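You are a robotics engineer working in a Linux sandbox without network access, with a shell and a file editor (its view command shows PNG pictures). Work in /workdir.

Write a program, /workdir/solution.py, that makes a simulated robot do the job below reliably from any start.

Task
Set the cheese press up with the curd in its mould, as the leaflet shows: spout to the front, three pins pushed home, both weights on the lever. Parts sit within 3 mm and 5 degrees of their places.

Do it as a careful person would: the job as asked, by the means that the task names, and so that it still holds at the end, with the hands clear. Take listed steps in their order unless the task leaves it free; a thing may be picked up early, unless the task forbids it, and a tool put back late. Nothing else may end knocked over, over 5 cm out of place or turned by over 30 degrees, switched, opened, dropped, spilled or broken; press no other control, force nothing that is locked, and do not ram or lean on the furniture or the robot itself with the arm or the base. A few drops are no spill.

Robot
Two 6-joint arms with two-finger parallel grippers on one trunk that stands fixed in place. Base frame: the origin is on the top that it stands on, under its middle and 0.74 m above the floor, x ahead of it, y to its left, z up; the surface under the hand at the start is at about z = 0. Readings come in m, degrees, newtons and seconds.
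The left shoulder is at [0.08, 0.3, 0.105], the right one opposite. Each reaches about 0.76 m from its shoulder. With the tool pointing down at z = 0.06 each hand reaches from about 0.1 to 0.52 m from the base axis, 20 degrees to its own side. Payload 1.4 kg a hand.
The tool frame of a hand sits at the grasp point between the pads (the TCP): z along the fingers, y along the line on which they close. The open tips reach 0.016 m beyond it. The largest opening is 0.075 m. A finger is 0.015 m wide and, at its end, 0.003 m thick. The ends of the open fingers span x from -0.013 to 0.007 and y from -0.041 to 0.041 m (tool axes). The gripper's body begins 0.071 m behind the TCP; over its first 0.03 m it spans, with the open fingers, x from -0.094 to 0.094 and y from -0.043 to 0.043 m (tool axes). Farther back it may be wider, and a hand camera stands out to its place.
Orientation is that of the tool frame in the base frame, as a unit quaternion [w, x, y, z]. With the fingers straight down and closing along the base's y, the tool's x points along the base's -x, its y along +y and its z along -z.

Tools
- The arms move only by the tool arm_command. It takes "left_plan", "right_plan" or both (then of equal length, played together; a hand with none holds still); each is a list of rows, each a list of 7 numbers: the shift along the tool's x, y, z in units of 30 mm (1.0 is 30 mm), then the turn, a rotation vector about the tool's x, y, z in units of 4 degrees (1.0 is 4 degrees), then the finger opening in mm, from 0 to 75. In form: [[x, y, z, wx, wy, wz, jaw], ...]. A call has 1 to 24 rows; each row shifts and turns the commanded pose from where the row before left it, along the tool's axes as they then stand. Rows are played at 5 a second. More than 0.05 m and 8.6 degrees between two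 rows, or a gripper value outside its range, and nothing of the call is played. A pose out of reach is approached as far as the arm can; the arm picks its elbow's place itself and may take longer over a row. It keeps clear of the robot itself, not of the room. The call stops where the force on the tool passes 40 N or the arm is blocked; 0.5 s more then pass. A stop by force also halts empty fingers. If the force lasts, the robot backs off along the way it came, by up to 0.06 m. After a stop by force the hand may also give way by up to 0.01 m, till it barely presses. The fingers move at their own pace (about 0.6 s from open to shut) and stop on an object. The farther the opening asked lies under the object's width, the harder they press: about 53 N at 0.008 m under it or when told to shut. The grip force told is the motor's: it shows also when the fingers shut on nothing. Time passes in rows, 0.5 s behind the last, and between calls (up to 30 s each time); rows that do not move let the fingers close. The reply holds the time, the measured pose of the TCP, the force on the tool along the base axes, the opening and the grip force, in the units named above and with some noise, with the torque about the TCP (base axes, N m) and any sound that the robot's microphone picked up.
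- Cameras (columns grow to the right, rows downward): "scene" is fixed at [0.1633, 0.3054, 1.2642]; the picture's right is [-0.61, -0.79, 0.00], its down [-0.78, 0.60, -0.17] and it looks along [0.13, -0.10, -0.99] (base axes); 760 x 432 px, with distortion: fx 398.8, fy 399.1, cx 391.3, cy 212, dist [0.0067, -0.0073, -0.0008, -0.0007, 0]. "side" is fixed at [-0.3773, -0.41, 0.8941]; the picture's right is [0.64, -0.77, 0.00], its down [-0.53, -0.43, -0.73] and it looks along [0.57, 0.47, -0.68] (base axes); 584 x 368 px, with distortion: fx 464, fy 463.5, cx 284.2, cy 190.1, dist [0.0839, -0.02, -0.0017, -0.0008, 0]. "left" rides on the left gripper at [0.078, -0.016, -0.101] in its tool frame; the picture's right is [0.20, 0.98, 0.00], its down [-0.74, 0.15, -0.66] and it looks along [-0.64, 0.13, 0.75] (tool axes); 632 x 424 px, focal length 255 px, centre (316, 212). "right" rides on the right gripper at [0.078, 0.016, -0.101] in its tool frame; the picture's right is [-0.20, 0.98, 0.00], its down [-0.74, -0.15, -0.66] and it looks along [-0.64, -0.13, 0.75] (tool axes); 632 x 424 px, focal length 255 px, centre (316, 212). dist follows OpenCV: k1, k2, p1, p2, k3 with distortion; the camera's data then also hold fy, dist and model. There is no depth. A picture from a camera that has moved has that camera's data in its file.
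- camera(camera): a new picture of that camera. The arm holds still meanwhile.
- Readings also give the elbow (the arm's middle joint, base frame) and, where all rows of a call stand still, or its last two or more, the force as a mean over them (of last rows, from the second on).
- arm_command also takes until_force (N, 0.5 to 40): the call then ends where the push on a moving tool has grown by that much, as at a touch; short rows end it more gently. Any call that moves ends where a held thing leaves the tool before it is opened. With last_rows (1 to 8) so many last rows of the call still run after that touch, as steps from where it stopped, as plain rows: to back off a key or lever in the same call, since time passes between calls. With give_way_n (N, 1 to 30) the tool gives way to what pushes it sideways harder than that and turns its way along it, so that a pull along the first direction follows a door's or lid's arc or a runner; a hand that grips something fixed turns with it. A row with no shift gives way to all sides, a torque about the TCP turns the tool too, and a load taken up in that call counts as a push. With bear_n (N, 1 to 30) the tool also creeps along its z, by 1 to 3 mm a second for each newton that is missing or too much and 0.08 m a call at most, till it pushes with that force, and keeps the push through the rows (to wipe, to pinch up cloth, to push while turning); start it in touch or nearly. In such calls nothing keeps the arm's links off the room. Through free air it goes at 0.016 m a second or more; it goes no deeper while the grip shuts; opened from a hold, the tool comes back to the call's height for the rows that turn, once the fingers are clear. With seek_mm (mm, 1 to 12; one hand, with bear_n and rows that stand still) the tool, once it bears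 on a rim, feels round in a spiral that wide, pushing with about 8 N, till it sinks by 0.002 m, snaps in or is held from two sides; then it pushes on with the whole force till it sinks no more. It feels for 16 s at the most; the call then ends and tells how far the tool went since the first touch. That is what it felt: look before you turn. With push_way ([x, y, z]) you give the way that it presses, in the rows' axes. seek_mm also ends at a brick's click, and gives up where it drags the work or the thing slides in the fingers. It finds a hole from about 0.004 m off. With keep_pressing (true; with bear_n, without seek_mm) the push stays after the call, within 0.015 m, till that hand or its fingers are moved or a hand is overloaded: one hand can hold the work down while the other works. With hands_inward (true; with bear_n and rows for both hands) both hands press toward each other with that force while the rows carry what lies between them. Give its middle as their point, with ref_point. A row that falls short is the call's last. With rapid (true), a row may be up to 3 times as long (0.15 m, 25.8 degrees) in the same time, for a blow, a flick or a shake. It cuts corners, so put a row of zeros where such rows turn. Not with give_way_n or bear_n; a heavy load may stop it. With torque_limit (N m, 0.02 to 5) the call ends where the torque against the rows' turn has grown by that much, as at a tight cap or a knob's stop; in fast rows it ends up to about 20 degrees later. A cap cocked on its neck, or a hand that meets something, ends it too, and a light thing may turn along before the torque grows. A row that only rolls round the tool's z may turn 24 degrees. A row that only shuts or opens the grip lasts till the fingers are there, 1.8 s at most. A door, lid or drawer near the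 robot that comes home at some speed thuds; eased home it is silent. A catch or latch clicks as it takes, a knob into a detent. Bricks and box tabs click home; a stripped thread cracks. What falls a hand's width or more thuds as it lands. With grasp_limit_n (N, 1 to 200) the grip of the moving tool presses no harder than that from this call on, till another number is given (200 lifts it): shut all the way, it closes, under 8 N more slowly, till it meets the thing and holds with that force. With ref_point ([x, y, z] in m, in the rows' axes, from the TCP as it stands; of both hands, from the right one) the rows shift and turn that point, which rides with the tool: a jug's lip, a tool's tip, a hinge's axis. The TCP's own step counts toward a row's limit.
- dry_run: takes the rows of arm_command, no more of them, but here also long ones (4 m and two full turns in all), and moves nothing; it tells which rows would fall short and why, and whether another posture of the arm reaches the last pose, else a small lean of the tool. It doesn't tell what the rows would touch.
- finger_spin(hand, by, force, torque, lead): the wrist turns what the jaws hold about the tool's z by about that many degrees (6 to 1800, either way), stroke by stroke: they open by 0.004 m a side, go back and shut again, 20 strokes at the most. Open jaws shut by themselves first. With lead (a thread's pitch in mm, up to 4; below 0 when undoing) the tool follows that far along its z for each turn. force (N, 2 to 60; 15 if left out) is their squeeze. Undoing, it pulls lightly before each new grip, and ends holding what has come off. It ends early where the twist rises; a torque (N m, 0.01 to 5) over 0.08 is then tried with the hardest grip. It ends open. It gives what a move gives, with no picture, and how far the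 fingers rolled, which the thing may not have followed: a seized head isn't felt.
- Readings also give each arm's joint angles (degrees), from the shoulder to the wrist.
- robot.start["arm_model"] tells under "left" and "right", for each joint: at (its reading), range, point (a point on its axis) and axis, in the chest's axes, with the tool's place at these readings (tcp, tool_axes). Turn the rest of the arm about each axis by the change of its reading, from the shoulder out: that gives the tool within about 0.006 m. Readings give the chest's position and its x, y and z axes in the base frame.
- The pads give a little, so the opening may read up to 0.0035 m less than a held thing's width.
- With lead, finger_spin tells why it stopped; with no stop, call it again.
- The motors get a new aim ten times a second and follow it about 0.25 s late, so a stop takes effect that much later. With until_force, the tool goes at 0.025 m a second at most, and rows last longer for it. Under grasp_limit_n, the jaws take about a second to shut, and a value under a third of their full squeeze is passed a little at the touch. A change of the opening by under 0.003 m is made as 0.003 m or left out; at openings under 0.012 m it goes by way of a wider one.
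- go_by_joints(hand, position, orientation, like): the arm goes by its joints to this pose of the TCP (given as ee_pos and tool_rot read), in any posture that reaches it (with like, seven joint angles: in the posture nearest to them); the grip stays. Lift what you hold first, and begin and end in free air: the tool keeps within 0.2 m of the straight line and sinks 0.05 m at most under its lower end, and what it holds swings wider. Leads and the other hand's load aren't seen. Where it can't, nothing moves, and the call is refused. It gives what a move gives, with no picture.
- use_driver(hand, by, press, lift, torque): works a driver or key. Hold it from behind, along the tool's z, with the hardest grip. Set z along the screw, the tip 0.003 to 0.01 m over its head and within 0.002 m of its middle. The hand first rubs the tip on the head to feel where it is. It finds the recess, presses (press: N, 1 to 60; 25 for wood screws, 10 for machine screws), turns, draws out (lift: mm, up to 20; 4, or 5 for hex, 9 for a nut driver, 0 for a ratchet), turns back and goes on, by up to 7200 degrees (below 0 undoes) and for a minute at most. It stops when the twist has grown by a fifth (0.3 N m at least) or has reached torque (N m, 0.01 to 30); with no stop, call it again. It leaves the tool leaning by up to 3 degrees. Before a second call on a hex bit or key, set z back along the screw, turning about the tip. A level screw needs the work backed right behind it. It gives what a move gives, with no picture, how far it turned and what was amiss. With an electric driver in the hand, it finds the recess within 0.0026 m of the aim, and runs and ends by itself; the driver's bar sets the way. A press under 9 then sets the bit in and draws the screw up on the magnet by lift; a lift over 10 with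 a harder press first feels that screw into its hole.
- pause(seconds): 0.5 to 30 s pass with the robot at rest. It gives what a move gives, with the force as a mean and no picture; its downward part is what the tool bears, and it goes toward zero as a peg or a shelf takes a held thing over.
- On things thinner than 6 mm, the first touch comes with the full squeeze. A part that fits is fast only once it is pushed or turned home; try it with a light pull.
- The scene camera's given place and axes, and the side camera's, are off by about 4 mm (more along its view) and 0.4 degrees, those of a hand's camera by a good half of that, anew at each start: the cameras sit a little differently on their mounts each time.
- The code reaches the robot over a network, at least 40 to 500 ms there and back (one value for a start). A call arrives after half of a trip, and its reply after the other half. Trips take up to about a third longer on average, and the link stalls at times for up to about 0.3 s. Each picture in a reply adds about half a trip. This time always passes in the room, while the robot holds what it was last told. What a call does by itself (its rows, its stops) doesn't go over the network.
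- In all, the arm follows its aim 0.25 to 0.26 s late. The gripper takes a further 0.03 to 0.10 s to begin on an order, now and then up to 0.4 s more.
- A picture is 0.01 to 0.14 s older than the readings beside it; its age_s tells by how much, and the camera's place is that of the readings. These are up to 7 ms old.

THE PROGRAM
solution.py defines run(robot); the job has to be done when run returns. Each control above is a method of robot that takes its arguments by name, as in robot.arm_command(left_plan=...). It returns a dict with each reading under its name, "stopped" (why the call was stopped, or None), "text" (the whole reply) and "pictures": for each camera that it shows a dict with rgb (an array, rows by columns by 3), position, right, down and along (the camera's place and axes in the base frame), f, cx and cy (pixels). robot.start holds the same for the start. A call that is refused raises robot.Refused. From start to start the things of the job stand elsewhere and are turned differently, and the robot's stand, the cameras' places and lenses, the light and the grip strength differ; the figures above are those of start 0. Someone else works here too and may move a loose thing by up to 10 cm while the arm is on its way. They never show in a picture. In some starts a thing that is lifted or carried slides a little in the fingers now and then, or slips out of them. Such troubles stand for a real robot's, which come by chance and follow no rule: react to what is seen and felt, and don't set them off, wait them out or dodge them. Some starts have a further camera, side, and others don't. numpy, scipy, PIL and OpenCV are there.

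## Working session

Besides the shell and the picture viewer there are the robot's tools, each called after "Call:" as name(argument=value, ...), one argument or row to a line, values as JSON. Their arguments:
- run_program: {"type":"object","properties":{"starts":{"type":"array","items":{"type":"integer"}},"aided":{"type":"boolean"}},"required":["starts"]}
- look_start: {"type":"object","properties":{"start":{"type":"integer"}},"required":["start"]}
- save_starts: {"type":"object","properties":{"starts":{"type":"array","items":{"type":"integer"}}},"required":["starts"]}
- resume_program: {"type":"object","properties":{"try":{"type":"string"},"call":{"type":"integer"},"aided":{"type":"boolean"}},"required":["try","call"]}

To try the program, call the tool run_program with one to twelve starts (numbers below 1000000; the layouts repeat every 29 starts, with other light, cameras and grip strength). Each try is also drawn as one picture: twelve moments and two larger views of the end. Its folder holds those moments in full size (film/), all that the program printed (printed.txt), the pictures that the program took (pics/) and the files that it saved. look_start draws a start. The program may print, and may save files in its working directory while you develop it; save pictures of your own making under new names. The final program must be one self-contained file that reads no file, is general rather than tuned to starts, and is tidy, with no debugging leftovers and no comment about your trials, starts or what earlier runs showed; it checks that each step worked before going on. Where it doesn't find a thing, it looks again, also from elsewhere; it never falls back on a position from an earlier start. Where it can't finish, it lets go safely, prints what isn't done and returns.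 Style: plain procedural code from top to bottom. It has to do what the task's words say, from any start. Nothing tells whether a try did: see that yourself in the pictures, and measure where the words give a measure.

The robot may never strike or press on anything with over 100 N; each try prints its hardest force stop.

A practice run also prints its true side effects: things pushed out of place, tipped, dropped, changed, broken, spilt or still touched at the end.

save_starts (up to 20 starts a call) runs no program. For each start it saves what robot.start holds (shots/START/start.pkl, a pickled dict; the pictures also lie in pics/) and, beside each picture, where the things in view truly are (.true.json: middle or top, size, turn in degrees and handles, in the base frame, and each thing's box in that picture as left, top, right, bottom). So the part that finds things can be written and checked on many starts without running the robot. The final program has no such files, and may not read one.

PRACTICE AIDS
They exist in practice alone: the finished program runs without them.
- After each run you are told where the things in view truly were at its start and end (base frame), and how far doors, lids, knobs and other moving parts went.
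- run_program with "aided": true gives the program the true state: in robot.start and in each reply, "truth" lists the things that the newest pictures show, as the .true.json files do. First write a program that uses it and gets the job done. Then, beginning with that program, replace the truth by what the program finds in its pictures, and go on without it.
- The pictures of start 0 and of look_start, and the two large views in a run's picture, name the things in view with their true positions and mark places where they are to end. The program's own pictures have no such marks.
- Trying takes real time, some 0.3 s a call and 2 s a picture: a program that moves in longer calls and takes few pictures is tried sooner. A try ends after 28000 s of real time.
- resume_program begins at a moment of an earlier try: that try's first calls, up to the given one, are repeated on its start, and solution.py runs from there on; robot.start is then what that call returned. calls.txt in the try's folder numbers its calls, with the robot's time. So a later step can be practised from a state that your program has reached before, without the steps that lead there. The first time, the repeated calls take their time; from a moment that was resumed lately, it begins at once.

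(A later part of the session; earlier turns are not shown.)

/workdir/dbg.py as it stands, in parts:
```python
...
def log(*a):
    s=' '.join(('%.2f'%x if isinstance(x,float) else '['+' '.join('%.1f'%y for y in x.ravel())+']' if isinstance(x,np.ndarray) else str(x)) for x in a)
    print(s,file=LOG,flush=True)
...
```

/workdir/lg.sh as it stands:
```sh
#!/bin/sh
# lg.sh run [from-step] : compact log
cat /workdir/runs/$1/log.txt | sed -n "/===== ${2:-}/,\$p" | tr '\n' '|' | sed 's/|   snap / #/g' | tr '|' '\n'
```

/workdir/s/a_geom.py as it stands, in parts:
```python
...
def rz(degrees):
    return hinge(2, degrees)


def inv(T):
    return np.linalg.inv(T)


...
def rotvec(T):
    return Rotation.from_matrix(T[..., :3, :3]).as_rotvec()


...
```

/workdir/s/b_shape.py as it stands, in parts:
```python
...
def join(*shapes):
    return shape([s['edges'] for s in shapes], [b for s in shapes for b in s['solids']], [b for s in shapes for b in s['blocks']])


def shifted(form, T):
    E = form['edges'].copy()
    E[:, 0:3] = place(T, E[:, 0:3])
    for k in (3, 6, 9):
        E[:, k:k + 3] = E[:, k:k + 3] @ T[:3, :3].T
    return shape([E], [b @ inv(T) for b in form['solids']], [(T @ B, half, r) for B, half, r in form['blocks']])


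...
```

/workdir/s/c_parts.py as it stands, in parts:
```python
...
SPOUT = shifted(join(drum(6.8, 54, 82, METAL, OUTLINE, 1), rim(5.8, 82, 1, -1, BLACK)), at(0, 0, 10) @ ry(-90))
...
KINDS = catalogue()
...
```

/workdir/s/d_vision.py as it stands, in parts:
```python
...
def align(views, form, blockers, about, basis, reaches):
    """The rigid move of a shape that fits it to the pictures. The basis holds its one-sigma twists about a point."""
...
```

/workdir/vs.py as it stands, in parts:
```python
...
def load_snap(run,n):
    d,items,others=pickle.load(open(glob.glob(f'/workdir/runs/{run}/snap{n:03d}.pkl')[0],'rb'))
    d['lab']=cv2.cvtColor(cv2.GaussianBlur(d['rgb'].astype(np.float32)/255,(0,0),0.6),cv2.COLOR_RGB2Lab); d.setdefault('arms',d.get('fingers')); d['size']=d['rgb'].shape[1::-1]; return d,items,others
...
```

```bash
cd /workdir && cat s/d_vision.py | sed -n 40,175p; cat vs.py
```

```text
    out *= np.where(np.sum(out * mean, -1, keepdims=True) < 0, -1, 1)
    k = np.minimum(E[:, 12:13] / distance, 0.9)
    out = out * np.sqrt(1 - k * k) - u * k
    face1, face2 = np.sum(E[:, 6:9] * u, -1), np.sum(E[:, 9:12] * u, -1)
    outline = (E[:, 13] == FLANK) | ((E[:, 13] != NOOK) & (face1 * face2 < 0))
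    crease = np.isin(E[:, 13], (CREASE, NOOK)) & (face1 < -0.15) & (face2 < -0.15)
    return E[:, 0:3] + E[:, 12:13] * np.where(crease[..., None], unit(mean), out), out, outline, crease


def soft(x):
    return np.clip(0.5 + x, 0, 1)


def likeness(lab, stuff):
    """How well colours suit materials, from 0 to 1. Hues are taken relative to lightness, so that shade changes little."""
    L = lab[..., 0]
    red, yellow = lab[..., 1] / (L + 16), lab[..., 2] / (L + 16)
    return np.select([stuff == WOOD, stuff == RED, stuff == GREEN, stuff == BLACK, (stuff == PALE) | (stuff == CREAM)],
                     [(soft((yellow - 0.06) / 0.07) + soft((yellow + 0.14) / 0.1)) / 2 * soft((1.3 * np.abs(yellow) + 0.1 - red) / 0.12),
                      soft((red - 0.16) / 0.12) * soft((red - 0.9 * yellow - 0.03) / 0.12),
                      soft((-red - 0.15) / 0.1), soft((32 - L) / 10) * soft((lab[..., 2] + 14) / 6) * soft((8 - lab[..., 2]) / 6),
                      soft((L - 30) / 15) * soft((yellow + 0.27) / 0.08)], 1.0)


def visible_edges(view, camera, form, blockers, nearest=0.02):
    """The shape's edge points that a camera can see: their places, pixels, normals in the picture, and how fast they move along those."""
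    E, eye, back = form['edges'], camera[:3, 3], inv(camera)
    X, out, outline, crease = contour(E, eye)
    Y = place(back, X)
    uv = pixels(view, Y)
    seen = np.flatnonzero((outline | crease) & (Y[:, 2] > nearest) & (uv > 4).all(1) & (uv < np.subtract(view['size'], 5)).all(1))
    lift = outline * (0.4 * MM + 0.42 * E[:, 12] * (E[:, 13] != FLANK))
    seen = seen[~hidden(eye, X[seen] + out[seen] * lift[seen, None], form['solids'])]
    seen = seen[np.unique(uv[seen] // 2 @ (1, 1000), return_index=True)[1]]
    seen = seen[~hidden(eye, X[seen], blockers)]
    slopes = np.stack([pixels(view, Y[seen] + 1e-5 * back[:3, k]) - uv[seen] for k in range(3)], -1) / 1e-5
    normal = unit(np.einsum('nij,nj->ni', slopes, E[seen, 3:6]))[:, ::-1] * (-1, 1)
    normal *= np.where(np.einsum('ni,nij,nj->n', normal, slopes, out[seen]) < 0, -1, 1)[:, None]
    stride = np.maximum(0.1 / Y[seen, 2:], 1)
    return {'X': X[seen], 'uv': uv[seen], 'normal': normal * stride, 'slope': np.einsum('ni,nij->nj', normal / stride, slopes),
            'stuff': E[seen, 14:15], 'outline': outline[seen, None]}


def probe(view, camera, form, blockers, reach):
    """Colour profiles across each visible edge point of the shape, reach steps to either side.
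    A step is a pixel, or more where the edge is very near the camera."""
    e = visible_edges(view, camera, form, blockers, 0.015 + 0.001 * reach)
    if len(e['X']) < 3:
        return None
    d, normal = np.arange(-2 * reach - 5, 2 * reach + 6) * 0.5, e['normal'][:, None]
    grids = [(e['uv'][:, None] + d[:, None] * normal + s * normal[..., ::-1] * (1, -1)).astype(np.float32) for s in (-1, 0, 1)]
    profile = sum(cv2.remap(view['lab'], g, None, cv2.INTER_CUBIC, borderMode=cv2.BORDER_REPLICATE) for g in grids) / 3
    step = np.linalg.norm((profile[:, 7:-3] - profile[:, 3:-7]) * (0.7, 1, 1), axis=2)
    like = np.maximum(likeness(profile[:, 1:-9], e['stuff']), likeness(profile[:, 9:-1], e['stuff']) * ~e['outline'])
    return dict(e, step=step, like=like, d=d[5:-5])


def nearest_edges(found, expected, width):
    """For each profile, the place and the strength of the best edge near the expected place."""
    g = found['step']
    mid = g[:, 1:-1]
    where = found['d'][1:-1] + 0.25 * (g[:, :-2] - g[:, 2:]) / np.minimum(g[:, :-2] - 2 * mid + g[:, 2:], -1e-6)
    power = mid / (mid + 10) * found['like'][:, 1:-1] * ((mid >= g[:, :-2]) & (mid > g[:, 2:]) & (mid > 3))
    best = np.arange(len(g)), np.argmax(power / (1 + ((where - expected[:, None]) / width) ** 2), 1)
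    return where[best], power[best]


def rough_step(found, J):
    """The step that brings most edge points onto edges, by a random search that narrows down."""
    rng = np.random.default_rng(0)
    pick = rng.permutation(len(J))[:260]
    J, g, like = J[pick], found['step'][pick], found['like'][pick]
    n, k = g.shape[1], J.shape[1]
    power = np.zeros(g.shape, np.float32)
    power[:, 1:-1] = (np.maximum(g - 2, 0) / (g + 8) * like)[:, 1:-1] * ((g[:, 1:-1] >= g[:, :-2]) & (g[:, 1:-1] > g[:, 2:]))
    root = np.linalg.cholesky(inv(J.T @ J / len(J) + np.eye(k)))
    width = max(1.5, np.sqrt(np.mean(np.sum(J * J, 1))) / 4)
    tried = np.vstack([np.zeros(k), rng.normal(size=(1500, k))])
    while True:
        S = power.copy()
        for s in range(1, min(int(3 * width), n - 1) + 1):
            fade = np.float32(np.exp(-0.28 * (s / width) ** 2))
            S[:, s:] = np.maximum(S[:, s:], power[:, :-s] * fade)
            S[:, :-s] = np.maximum(S[:, :-s], power[:, s:] * fade)
        S[:, 0] = S[:, -1] = 0
        cells = np.clip(np.rint(2 * tried @ J.T).astype(int) + n // 2, 0, n - 1) + np.arange(len(J)) * n
        best = tried[np.argsort(0.004 * np.sum(tried ** 2, 1) - S.ravel()[cells].mean(1))[:30]]
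        if width <= 1:
            return best[0]
        tried = np.vstack([best, best[rng.integers(0, 30, 600)] + rng.normal(size=(600, k)) @ root.T * width * 0.45])
        width *= 0.75


def align(views, form, blockers, about, basis, reaches):
    """The rigid move of a shape that fits it to the pictures. The basis holds its one-sigma twists about a point."""
    k = basis.shape[1]
    z = np.zeros(k)
    for reach in reaches:
        move = nudged(np.eye(4), basis @ z, about)
        back = inv(move)
        probes = [probe(view, back @ view['T'], form, [planes @ move for planes in blockers + view['arms']], reach) for view in views]
        probes = [p for p in probes if p]
        if not probes:
            return {'move': np.eye(4), 'share': 0.0, 'count': 0, 'visible': 0, 'info': np.eye(k)}
        found = dict({key: np.concatenate([p[key] for p in probes]) for key in ('X', 'slope', 'step', 'like')}, d=probes[0]['d'])
        J = np.c_[found['slope'] @ back[:3, :3], np.cross(found['X'] - about, found['slope']) @ back[:3, :3]] @ basis
        step = rough_step(found, J) if reach > 6 else np.zeros(k)
        for width in (2.0, 1.2, 0.8, 0.8) if reach > 3 else (1.0, 0.7, 0.6, 0.6):
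            where, power = nearest_edges(found, J @ step, 1.5 * width)
            miss = where - J @ step
            weight = 2 * power / (1 + (miss / width) ** 2) ** 2
            info = (J.T * weight) @ J + np.eye(k)
            step = step + np.linalg.solve(info, J.T @ (weight * miss) - z - step)
        z = z + step
    good = (np.abs(miss) < 1) & (power > 0.15)
    return {'move': nudged(np.eye(4), basis @ z, about), 'share': good.mean(), 'count': good.sum(), 'visible': len(good), 'info': info}


def finger_shape(gap):
    """The two fingers at this opening (mm) and the gripper's body, in the tool frame."""
    tip = [(6.1, 0, 14.3), (6.1, 2.55, 14.3), (-5.8, 0, 14.8), (-5.8, 2.55, 14.8)]
    knee = [(7, 0, -13), (7, 6.65, -13), (-26.6, 0, -13), (-26.6, 3, -13)]
    root = [(7, 2.4, -45.8), (7, 20.3, -45.8), (-56.8, 2.4, -45.8), (-56.8, 12, -45.8)]
    foot = [(7, 3, -68), (7, 25, -68), (7, 25, -54), (-90, 3, -68), (-90, 18, -68)]
    parts = [shape(solids=[solid(slab(-94, 6, -45, 45, -66) + slab(-94, 6, -45, 45, -200))])]
    for s in (1, -1):
        for k, corners in enumerate((tip + knee, knee + root, root + foot)):
            part = hull((np.array(corners) + (0, gap / 2, 0)) * (1, s, 1), BLACK)
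            upright = np.abs(part['edges'][:, 5]) > 0.5
            parts.append(dict(part, edges=part['edges'][(k < 2) & (upright | (part['edges'][:, 2] > 0.01))]))
    return join(*parts)


# view snaps: python3 vs.py out run scale cols n1 n2 ...  (crops round the fitted thing)
exec(open('dev.py').read())
def load_snap(run,n):
    d,items,others=pickle.load(open(glob.glob(f'/workdir/runs/{run}/snap{n:03d}.pkl')[0],'rb'))
    d['lab']=cv2.cvtColor(cv2.GaussianBlur(d['rgb'].astype(np.float32)/255,(0,0),0.6),cv2.COLOR_RGB2Lab); d.setdefault('arms',d.get('fingers')); d['size']=d['rgb'].shape[1::-1]; return d,items,others
def tile(v,items,others,size=420,pad=25,flip=True,bare=False):
    forms=[shifted(KINDS[k]['shape'],T) for k,T in items]; bl=[p for k,T in others for p in shifted(KINDS[k]['shape'],T)['solids']]
    Y=place(inv(v['T']),np.vstack([f['edges'][:,:3] for f in forms])); uv=pixels(v,Y[Y[:,2]>0.02]); H,W=v['rgb'].shape[:2]
    uv=np.clip(uv,0,(W,H)); c=(uv.max(0)+uv.min(0))/2; r=max(min((uv.max(0)-uv.min(0)).max()/2+pad,H/2),20); c=np.clip(c,r,np.array([W,H])-r); s=size/(2*r)
    M=np.array([[s,0,(r-c[0])*s],[0,s,(r-c[1])*s]]); im=cv2.warpAffine((255*(v['rgb'][...,::-1]/255.)**0.7).astype(np.uint8),M,(size,size),flags=cv2.INTER_CUBIC)
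    for f in forms if not bare else ():
        pr=probe(v,v['T'],f,bl+v['arms'],3)
        if pr is None: continue
        w,p=nearest_edges(pr,np.zeros(len(pr['X'])),1.0); good=(abs(w)<1)&(p>0.15)
        for q,g in zip(pr['uv'],good): cv2.circle(im,tuple(((q*s+M[:,2])*16).astype(int)),20,(0,255,0) if g else (0,0,255),-1,cv2.LINE_AA,4)
    return im[::-1,::-1].copy() if flip and not v['dist'].any() else im
def sheet(out,ims,cols):
    while len(ims)%cols: ims.append(np.zeros_like(ims[0]))
    cv2.imwrite(out,np.vstack([np.hstack(ims[i:i+cols]) for i in range(0,len(ims),cols)]))
if __name__=='__main__':
    out,run,size,cols=sys.argv[1],sys.argv[2],int(sys.argv[3]),int(sys.argv[4]); ims=[]
    for n in sys.argv[5:]:
        im=tile(*load_snap(run,int(n.strip('b'))),size,bare='b' in n); cv2.putText(im,n,(4,18),0,0.6,(0,255,255),2); ims.append(im)
    sheet(out,ims,cols)
```

```bash
cd /workdir && for d in runs/036_* runs/035_* runs/034_*; do echo "$(basename $d): $(sed -n '/===== tray/,/===== mould/p' $d/log.txt | grep -E '^(found|near|in hand|seated)' | sed -E 's/^(f|n|i|s).* y(-?[0-9.]+)\].*/\1\2/' | cut -c1-8 | tr '\n' ' ')"; done; sed -n 1,60p s/h_find.py | grep -n "def outline_merits" -A22
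```

```text
036_start13: f-0.1 n0.0 i-1.3 i-0.4 i-0.9 i-0.4 i-0.9 i-2.2 i-1.0 s-2.0 
036_start15: f-0.4 n0.1 i-5.4 i1.2 i-0.1 i0.2 i0.0 i-0.0 s0.3 
036_start19: f-1.2 n-1.0 i-0.1 i-0.7 i-0.7 i0.2 i-0.2 i0.3 i-0.8 i-0.6 i-0.2 s0.7 
036_start21: f0.1 n0.1 i3.3 i-0.0 f0.2 n1.2 i3.7 i12.9 i3.3 i4.5 i4.3 i-6.5 i-0.2 i-0.2 i-0.1 s-0.0 s0.0 f0.6 n0.1 i1.0 i1.0 i0.8 i3.1 i0.2 i-4.5 i0.5 i0.6 i0.7 s0.1 s-0.1 f0.3 n-0.7 i1.1 i0.3 i0.3 i0.0 i0.6 s-0.3 
036_start22: f-0.1 n0.2 i-1.5 i-1.1 i-0.9 i-1.8 i-1.9 i-1.0 i-0.4 i-1.3 i-1.3 i-1.3 s-0.1 
036_start23: f-1.4 n-1.3 i-0.7 i-0.9 i-0.8 i-0.6 i-1.1 i-0.4 i-0.5 i-0.5 i-0.5 i5.8 i-1.2 i-1.1 i-0.8 i-0.5 i-1.1 i-1.0 i-1.0 i-0.6 i-0.2 i-0.6 i-0.9 i-0.3 i-0.3 i-1.0 i-0.5 i-1.2 i-0.8 i-0.6 i-0.7 i-0.2 i-1.1 i-1.5 i-1.0 f0.2 n0.1 i0.3 i-0.6 i-0.8 i-0.2 i-0.9 i-1.6 s-0.9 
036_start25: f-0.5 n-0.6 i3.3 i-0.2 i0.2 i0.4 i0.0 i-0.1 i0.2 i-0.1 i0.5 i0.2 i0.1 i0.2 i0.3 i0.2 s-0.0 
036_start4: f65.3 f-0.6 n-0.1 i-0.1 i-0.0 i0.3 i0.4 i0.5 i0.7 s0.5 
036_start5: f0.0 n-0.1 i0.8 i-0.5 i0.1 i-0.3 i-0.6 i-0.5 i-0.4 i-0.4 s-0.8 
036_start9: f0.0 n0.1 i0.8 i0.1 i-0.2 i0.2 i0.2 i0.1 i-0.2 i-0.2 s-0.4 
035_start20: 
034_start12: f-0.9 f0.2 n-0.3 i0.6 i0.7 i0.3 i-0.1 i0.1 i-0.0 i0.1 i0.2 i0.1 s-0.0 
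034_start2: f0.2 n1.1 i11.3 i-0.1 i-0.1 i-0.7 f-0.3 n0.4 i0.8 i1.1 i0.5 i-0.5 i-0.5 i-0.7 s-0.5 
034_start20: f-0.8 n-0.7 i-0.2 i0.3 i0.7 i0.4 i0.3 i0.9 i0.5 i0.3 i0.5 s0.7 
034_start24: f0.3 n0.2 i-0.1 i-2.7 i0.3 i-0.4 i0.5 i0.3 i0.1 i-0.3 i-0.4 s0.2 
34:def outline_merits(view, E, T, blur=1.0):
35-    """For a shape's edge points at the poses T: which are outline, how far the picture shows the material inside
36-    and the table outside of them, and the rays to the outside."""
37-    eye = view['T'][:3, 3]
38-    own_eye = place(inv(T), eye)[..., None, :]
39-    X, out, outline, _ = contour(E, own_eye)
40-    gap = out * np.maximum(1.4 * np.linalg.norm(X - own_eye, axis=-1, keepdims=True) / view['f'][0], 1.5 * MM)
41-    inner, outer, stuff = place(T, X - gap), place(T, X + (1 + blur) * gap), E[:, 14].astype(int)
42-    around = colour_at(view, TABLE, place(T, X + out * 18 * MM))
43-    beside = np.maximum(colour_at(view, TABLE, outer), (0.3 + 0.6 * around) * (1 - colour_at(view, stuff, outer)))
44-    return outline, colour_at(view, stuff, inner) * beside, outer - eye
45-
46-
47-def outline_score(view, form, T, blockers, depth=1.4):
48-    """How well the picture shows a shape at T, from 0 to 1, and which of its edge points stand out against the table.
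49-    Points do not count where a blocker is in front of them or, up to the given share of their distance, behind them."""
50-    counted, merit, rays = outline_merits(view, form['edges'], T)
51-    eye = view['T'][:3, 3]
52-    counted &= ~hidden(eye, eye + 1.4 * rays, shifted(form, T)['solids'])
53-    shown = counted & ~hidden(eye, eye + depth * rays, blockers)
54-    return merit[shown].sum() / max(shown.sum(), 0.45 * counted.sum(), 1), counted
55-
56-
```

```bash
cd /workdir && cat dev.py | head -20; cat > sp.py <<'E'
exec(open('vs.py').read().split("if __name__")[0])
import re
cases=[]
for d in sorted(glob.glob('runs/03[46]_*')):
    L=open(d+'/log.txt').read().split('===== tray')[-1].split('===== mould')[0].split('\n')
    for i,l in enumerate(L):
        m=re.match(r'(in hand|found).* y(-?[\d.]+)\]',l)
        if m and abs(float(m.group(2)))<30:
            ns=[]
            for k in L[i+1:]:
                if k.startswith('   snap'): ns.append(int(k.split()[1]))
                else: break
            vs=[load_snap(d[5:],n) for n in ns]
            T=vs[0][1][0][1]@rz(-float(m.group(2)))
            bl=[p for k,P in vs[0][2] for p in shifted(KINDS[k]['shape'],P)['solids']]
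            cases.append((d[5:],ns,m.group(1),float(m.group(2)),[v[0] for v in vs],T,bl))
if __name__=='__main__':
  print(len(cases))
  rows=[]
  for name,ns,k,e,views,T,bl in cases:
    b=bl+shifted(KINDS['tray']['shape'],T)['solids']
    for turn in (0,-5,5,-10,10,-16,16):
        fit=align(views,shifted(SPOUT,T@rz(turn)),b,T[:3,3],np.radians(4)*np.r_[0,0,0,T[:3,2]][:,None],(16,7,4))
        err=np.degrees(rotvec(inv(T)@fit['move']@T@rz(turn))[2])
        rows.append((len(views),turn,err,fit['share'],fit['count'],fit['info'][0,0],cases.index if 0 else ns[0]))
  R=np.array(rows); np.save('/tmp/sp.npy',R)
  for nv in (1,2):
    for lo,hi in((0,10),(10,16),(16,24),(24,36),(36,60),(60,999)):
      s=R[(R[:,0]==nv)&(R[:,4]>=lo)&(R[:,4]<hi)]
      print(nv,lo,hi,' | '.join('%d/%d'%((abs(s[(s[:,3]>=a)&(s[:,3]<b),2])>2.5).sum(),((s[:,3]>=a)&(s[:,3]<b)).sum()) for a,b in((0,.4),(.4,.5),(.5,.6),(.6,.7),(.7,.8),(.8,1.1))))
E
OMP_NUM_THREADS=1 python3 sp.py
```

```text
MODE='dev'
import glob,pickle,json,time,sys,os
for f in sorted(glob.glob('/workdir/s/*.py')): exec(compile(open(f).read(),f,'exec'))
np.set_printoptions(precision=3,suppress=True,linewidth=170)
def load_truth(s):
    d={}
    for c in('scene','side','left','right'):
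        p=f'/workdir/shots/{s}/pics/000_{c}.true.json'
        if os.path.exists(p):
            tr=json.load(open(p)); tr=tr if isinstance(tr,list) else tr['things']
            for t in tr: d[(t['name'],tuple(t['centre']))]=t
    return list(d.values())
def true_things(tr):
    out=[]
    for t in tr:
        n=t['name']; k=n if n in KINDS else n.split()[-1]
        if k not in KINDS: continue
        c=np.array(t['centre']);c[2]=t['foot_top_z'][0]; a=t['yaw']
        T=pose(t['centre'])@rz(a+90) if k=='pin' else pose(c)@rz(a+90)@at(13,0,0) if k=='tray' else pose(c)@rz(a+90)
        out.append({'kind':k,'T':T,'state':'loose'})
189
1 0 10 140/144 | 5/8 | 7/16 | 1/2 | 0/1 | 1/5
1 10 16 28/29 | 19/32 | 8/17 | 7/17 | 1/19 | 0/24
1 16 24 9/9 | 0/3 | 1/10 | 1/29 | 0/13 | 0/17
1 24 36 0/0 | 0/2 | 0/15 | 0/2 | 0/2 | 0/32
1 36 60 0/0 | 0/0 | 0/0 | 0/0 | 0/0 | 0/0
1 60 999 0/0 | 0/0 | 0/0 | 0/0 | 0/0 | 0/0
2 0 10 43/47 | 1/4 | 3/3 | 2/2 | 1/1 | 0/0
2 10 16 102/108 | 5/17 | 0/6 | 1/1 | 3/3 | 0/0
2 16 24 96/113 | 11/26 | 5/15 | 0/6 | 0/2 | 0/0
2 24 36 20/24 | 52/84 | 15/68 | 1/46 | 0/29 | 0/0
2 36 60 0/0 | 0/5 | 0/60 | 0/103 | 0/69 | 0/30
2 60 999 0/0 | 0/0 | 0/0 | 0/3 | 0/0 | 0/0
```

```bash
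cd /workdir && python3 -c "
import numpy as np
R=np.load('/tmp/sp.npy').reshape(-1,7,7)
sc=R[...,3]*np.minimum(R[...,4]/16,1); b=(sc-abs(R[...,1])/120).argmax(1); i=np.arange(len(R))
for lo,hi in((0,.3),(.3,.4),(.4,.5),(.5,.55),(.55,.6),(.6,.7),(.7,1.1)):
    m=(sc[i,b]>=lo)&(sc[i,b]<hi); print(lo,hi,m.sum(),np.sort(abs(R[i,b,2][m]))[::-1][:6].round(1), 'two views',(R[m,0,0]==2).sum())
"; cat s/b_shape.py | sed -n 1,115p | grep -n "def drum" -A16
```

```text
0 0.3 1 [3.3] two views 0
0.3 0.4 9 [8.7 2.4 2.3 0.7 0.6 0.3] two views 6
0.4 0.5 20 [9.2 2.6 1.6 1.2 0.9 0.7] two views 13
0.5 0.55 18 [19.1 15.1  6.5  5.8  1.3  1.1] two views 15
0.55 0.6 27 [2.3 1.4 1.2 1.  0.9 0.9] two views 19
0.6 0.7 56 [3.3 1.9 1.8 1.5 1.4 1.4] two views 39
0.7 1.1 58 [1.6 1.5 1.4 1.3 1.3 1.2] two views 33
95:def drum(r, z0, z1, stuff, sort=CREASE, radius=0.0, r0=None):
96-    r0 = r if r0 is None else r0
97-    s, flare = spaced(z1 - z0 - 2 * radius, 2), (r - r0) / (z1 - z0)
98-    axis = np.outer(z0 + radius + s * (z1 - z0 - 2 * radius), UP)
99-    flanks = [edge_points(axis, way * UP, 0, 0, r0 + s * (r - r0), FLANK, stuff) for way in (1, -1)]
100-    body = solid(np.vstack([circle(16) * r0 + z0 * UP, circle(16) * r + z1 * UP]))
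101-    return join(rim(r, z1, 1, 1, stuff, sort, radius, flare), rim(r0, z0, -1, 1, stuff, OUTLINE, radius, flare),
102-                shape(flanks, [body]), block(-r, r, -r, r, z0, z1, r))
103-
104-
105-def tube(inner, outer, z0, z1, stuff, sort=CREASE, radius=0.0):
106-    half = 0.2 * outer + 0.6
107-    stave = solid(slab(inner, outer - 0.3, -half, half, z0) + slab(inner, outer - 0.3, -half, half, z1))
108-    wall = dict(drum(outer, z0, z1, stuff, sort, radius), solids=[stave @ rz(turn) for turn in np.arange(16) * 22.5])
109-    return join(wall, rim(inner, z1, 1, -1, stuff, CREASE, radius))
110-
111-
```

```bash
cd /workdir && ./lg.sh 036_start23 tray | sed -n '/===== tray/,/===== mould/p' | cut -c1-230 | grep -E "^(grip|ODD|feed|SETB|stop|entered)" | head -24; grep -h "^ODD" runs/03*/log.txt | sed -E 's/.*\] //' | cut -c1-70 | sed -E 's/[0-9.]+/N/g' | sort | uniq -c | sort -rn | head
```

```text
grip tray left 0.57 False 20.00 [51.0 -20.5 23.9]
feed 4.14 8.67 3.49 [-0.3 -2.3 0.9 -1.7 -0.2 0.3] [5.7 16.0 26.5] None
entered 12.20 2.92
ODD call 79 left 31.09 5.53 [14.8 20.6 93.6 68.7 70.4 -111.6] left joints allow a turn about the tool's z of: [0.0, -240.0] stopped in row 3 (left hand): the force on the tool passed its limit at 43 N (the readings are from after 
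feed 4.79 18.00 6.24 [5.2 -0.1 2.7 -1.5 -1.6 0.6] [1.2 8.4 11.7] stopped in row 3 (left hand): the force on the tool passed its limit at 43 N (the readings are from after the stop); the commanded pose is now the measured one
entered 14.07 0.31
feed 4.80 7.61 4.44 [0.9 -2.4 1.1 -1.8 -0.3 0.7] [6.8 18.6 33.4] None
entered 11.74 3.96
ODD call 93 left 17.36 4.72 [14.6 20.7 93.9 68.5 69.6 -111.7] left joints allow a turn about the tool's z of: [0.0, -240.0] stopped in row 3 (left hand): the force on the tool passed its limit at 41 N (the readings are from after 
ODD call 96 left 18.33 4.99 [14.7 20.9 93.5 69.1 69.7 -111.8] left joints allow a turn about the tool's z of: [0.0, -240.0] stopped in row 3 (left hand): the force on the tool passed its limit at 42 N (the readings are from after 
ODD call 100 left 24.05 6.48 [15.0 21.4 92.5 69.2 70.7 -115.4] left joints allow a turn about the tool's z of: [0.0, -240.0] stopped in row 3 (left hand): the force on the tool passed its limit at 43 N (the readings are from after
ODD call 102 left 27.07 7.29 [15.1 21.2 92.6 68.9 70.8 -115.4] left joints allow a turn about the tool's z of: [0.0, -240.0] stopped in row 4 (left hand): the force on the tool passed its limit at 44 N (the readings are from after
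ODD call 117 left 22.69 4.34 [14.7 19.8 94.8 67.3 69.9 -111.0] left joints allow a turn about the tool's z of: [0.0, -240.0] stopped in row 3 (left hand): the force on the tool passed its limit at 46 N (the readings are from after
feed 3.99 16.69 6.67 [4.2 -1.1 3.7 -2.2 -2.1 1.3] [1.0 8.4 12.6] stopped in row 3 (left hand): the force on the tool passed its limit at 46 N (the readings are from after the stop); the commanded pose is now the measured one
entered 12.99 3.33
SETBACK the tray does not go in
ODD call 133 left 22.56 4.87 [14.7 20.8 93.7 68.7 69.6 -112.0] left joints allow a turn about the tool's z of: [0.0, -240.0] stopped in row 4 (left hand): the force on the tool passed its limit at 44 N (the readings are from after
feed 4.84 17.70 5.74 [3.6 -2.5 2.1 -2.4 -0.9 0.4] [-0.2 8.0 12.1] stopped in row 4 (left hand): the force on the tool passed its limit at 44 N (the readings are from after the stop); the commanded pose is now the measured one
entered 13.62 2.91
ODD call 140 left 19.53 5.32 [14.5 20.3 94.4 67.7 69.0 -111.7] left joints allow a turn about the tool's z of: [0.0, -240.0] stopped in row 5 (left hand): the force on the tool passed its limit at 42 N (the readings are from after
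feed 4.73 13.87 6.92 [3.1 -3.6 2.4 -2.8 -1.0 0.7] [-0.1 7.4 12.4] stopped in row 5 (left hand): the force on the tool passed its limit at 42 N (the readings are from after the stop); the commanded pose is now the measured one
entered 12.81 5.14
ODD call 156 left 26.77 8.36 [14.8 20.3 94.1 68.1 69.4 -111.6] left joints allow a turn about the tool's z of: [0.0, -240.0] stopped in row 3 (left hand): the force on the tool passed its limit at 41 N (the readings are from after
ODD call 162 left 28.03 9.27 [15.0 20.3 94.0 68.1 69.1 -111.2] left joints allow a turn about the tool's z of: [0.0, -240.0] stopped in row 3 (left hand): the force on the tool passed its limit at 42 N (the readings are from after
     15 stopped in row N (left hand): the force on the tool passed its limit a
     12 stopped in row N (left hand): the force on the tool changed by as much
      9 left hand out of reach, approached as far as the arm can: row N (row N
      8 stopped in row N (right hand): the force on the tool changed by as muc
      5 stopped in row N (right hand): the held thing left the tool; the comma
      3 right joints allow a turn about the tool's z of: [N, -N]
      2 stopped in row N (left hand): the held thing left the tool; the comman
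      1 stopped in row N (right hand): the held thing left the tool; the comm
      1 stopped in row N (right hand): the force on the tool passed its limit 
      1 right hand out of reach, approached as far as the arm can: row N (row 
```

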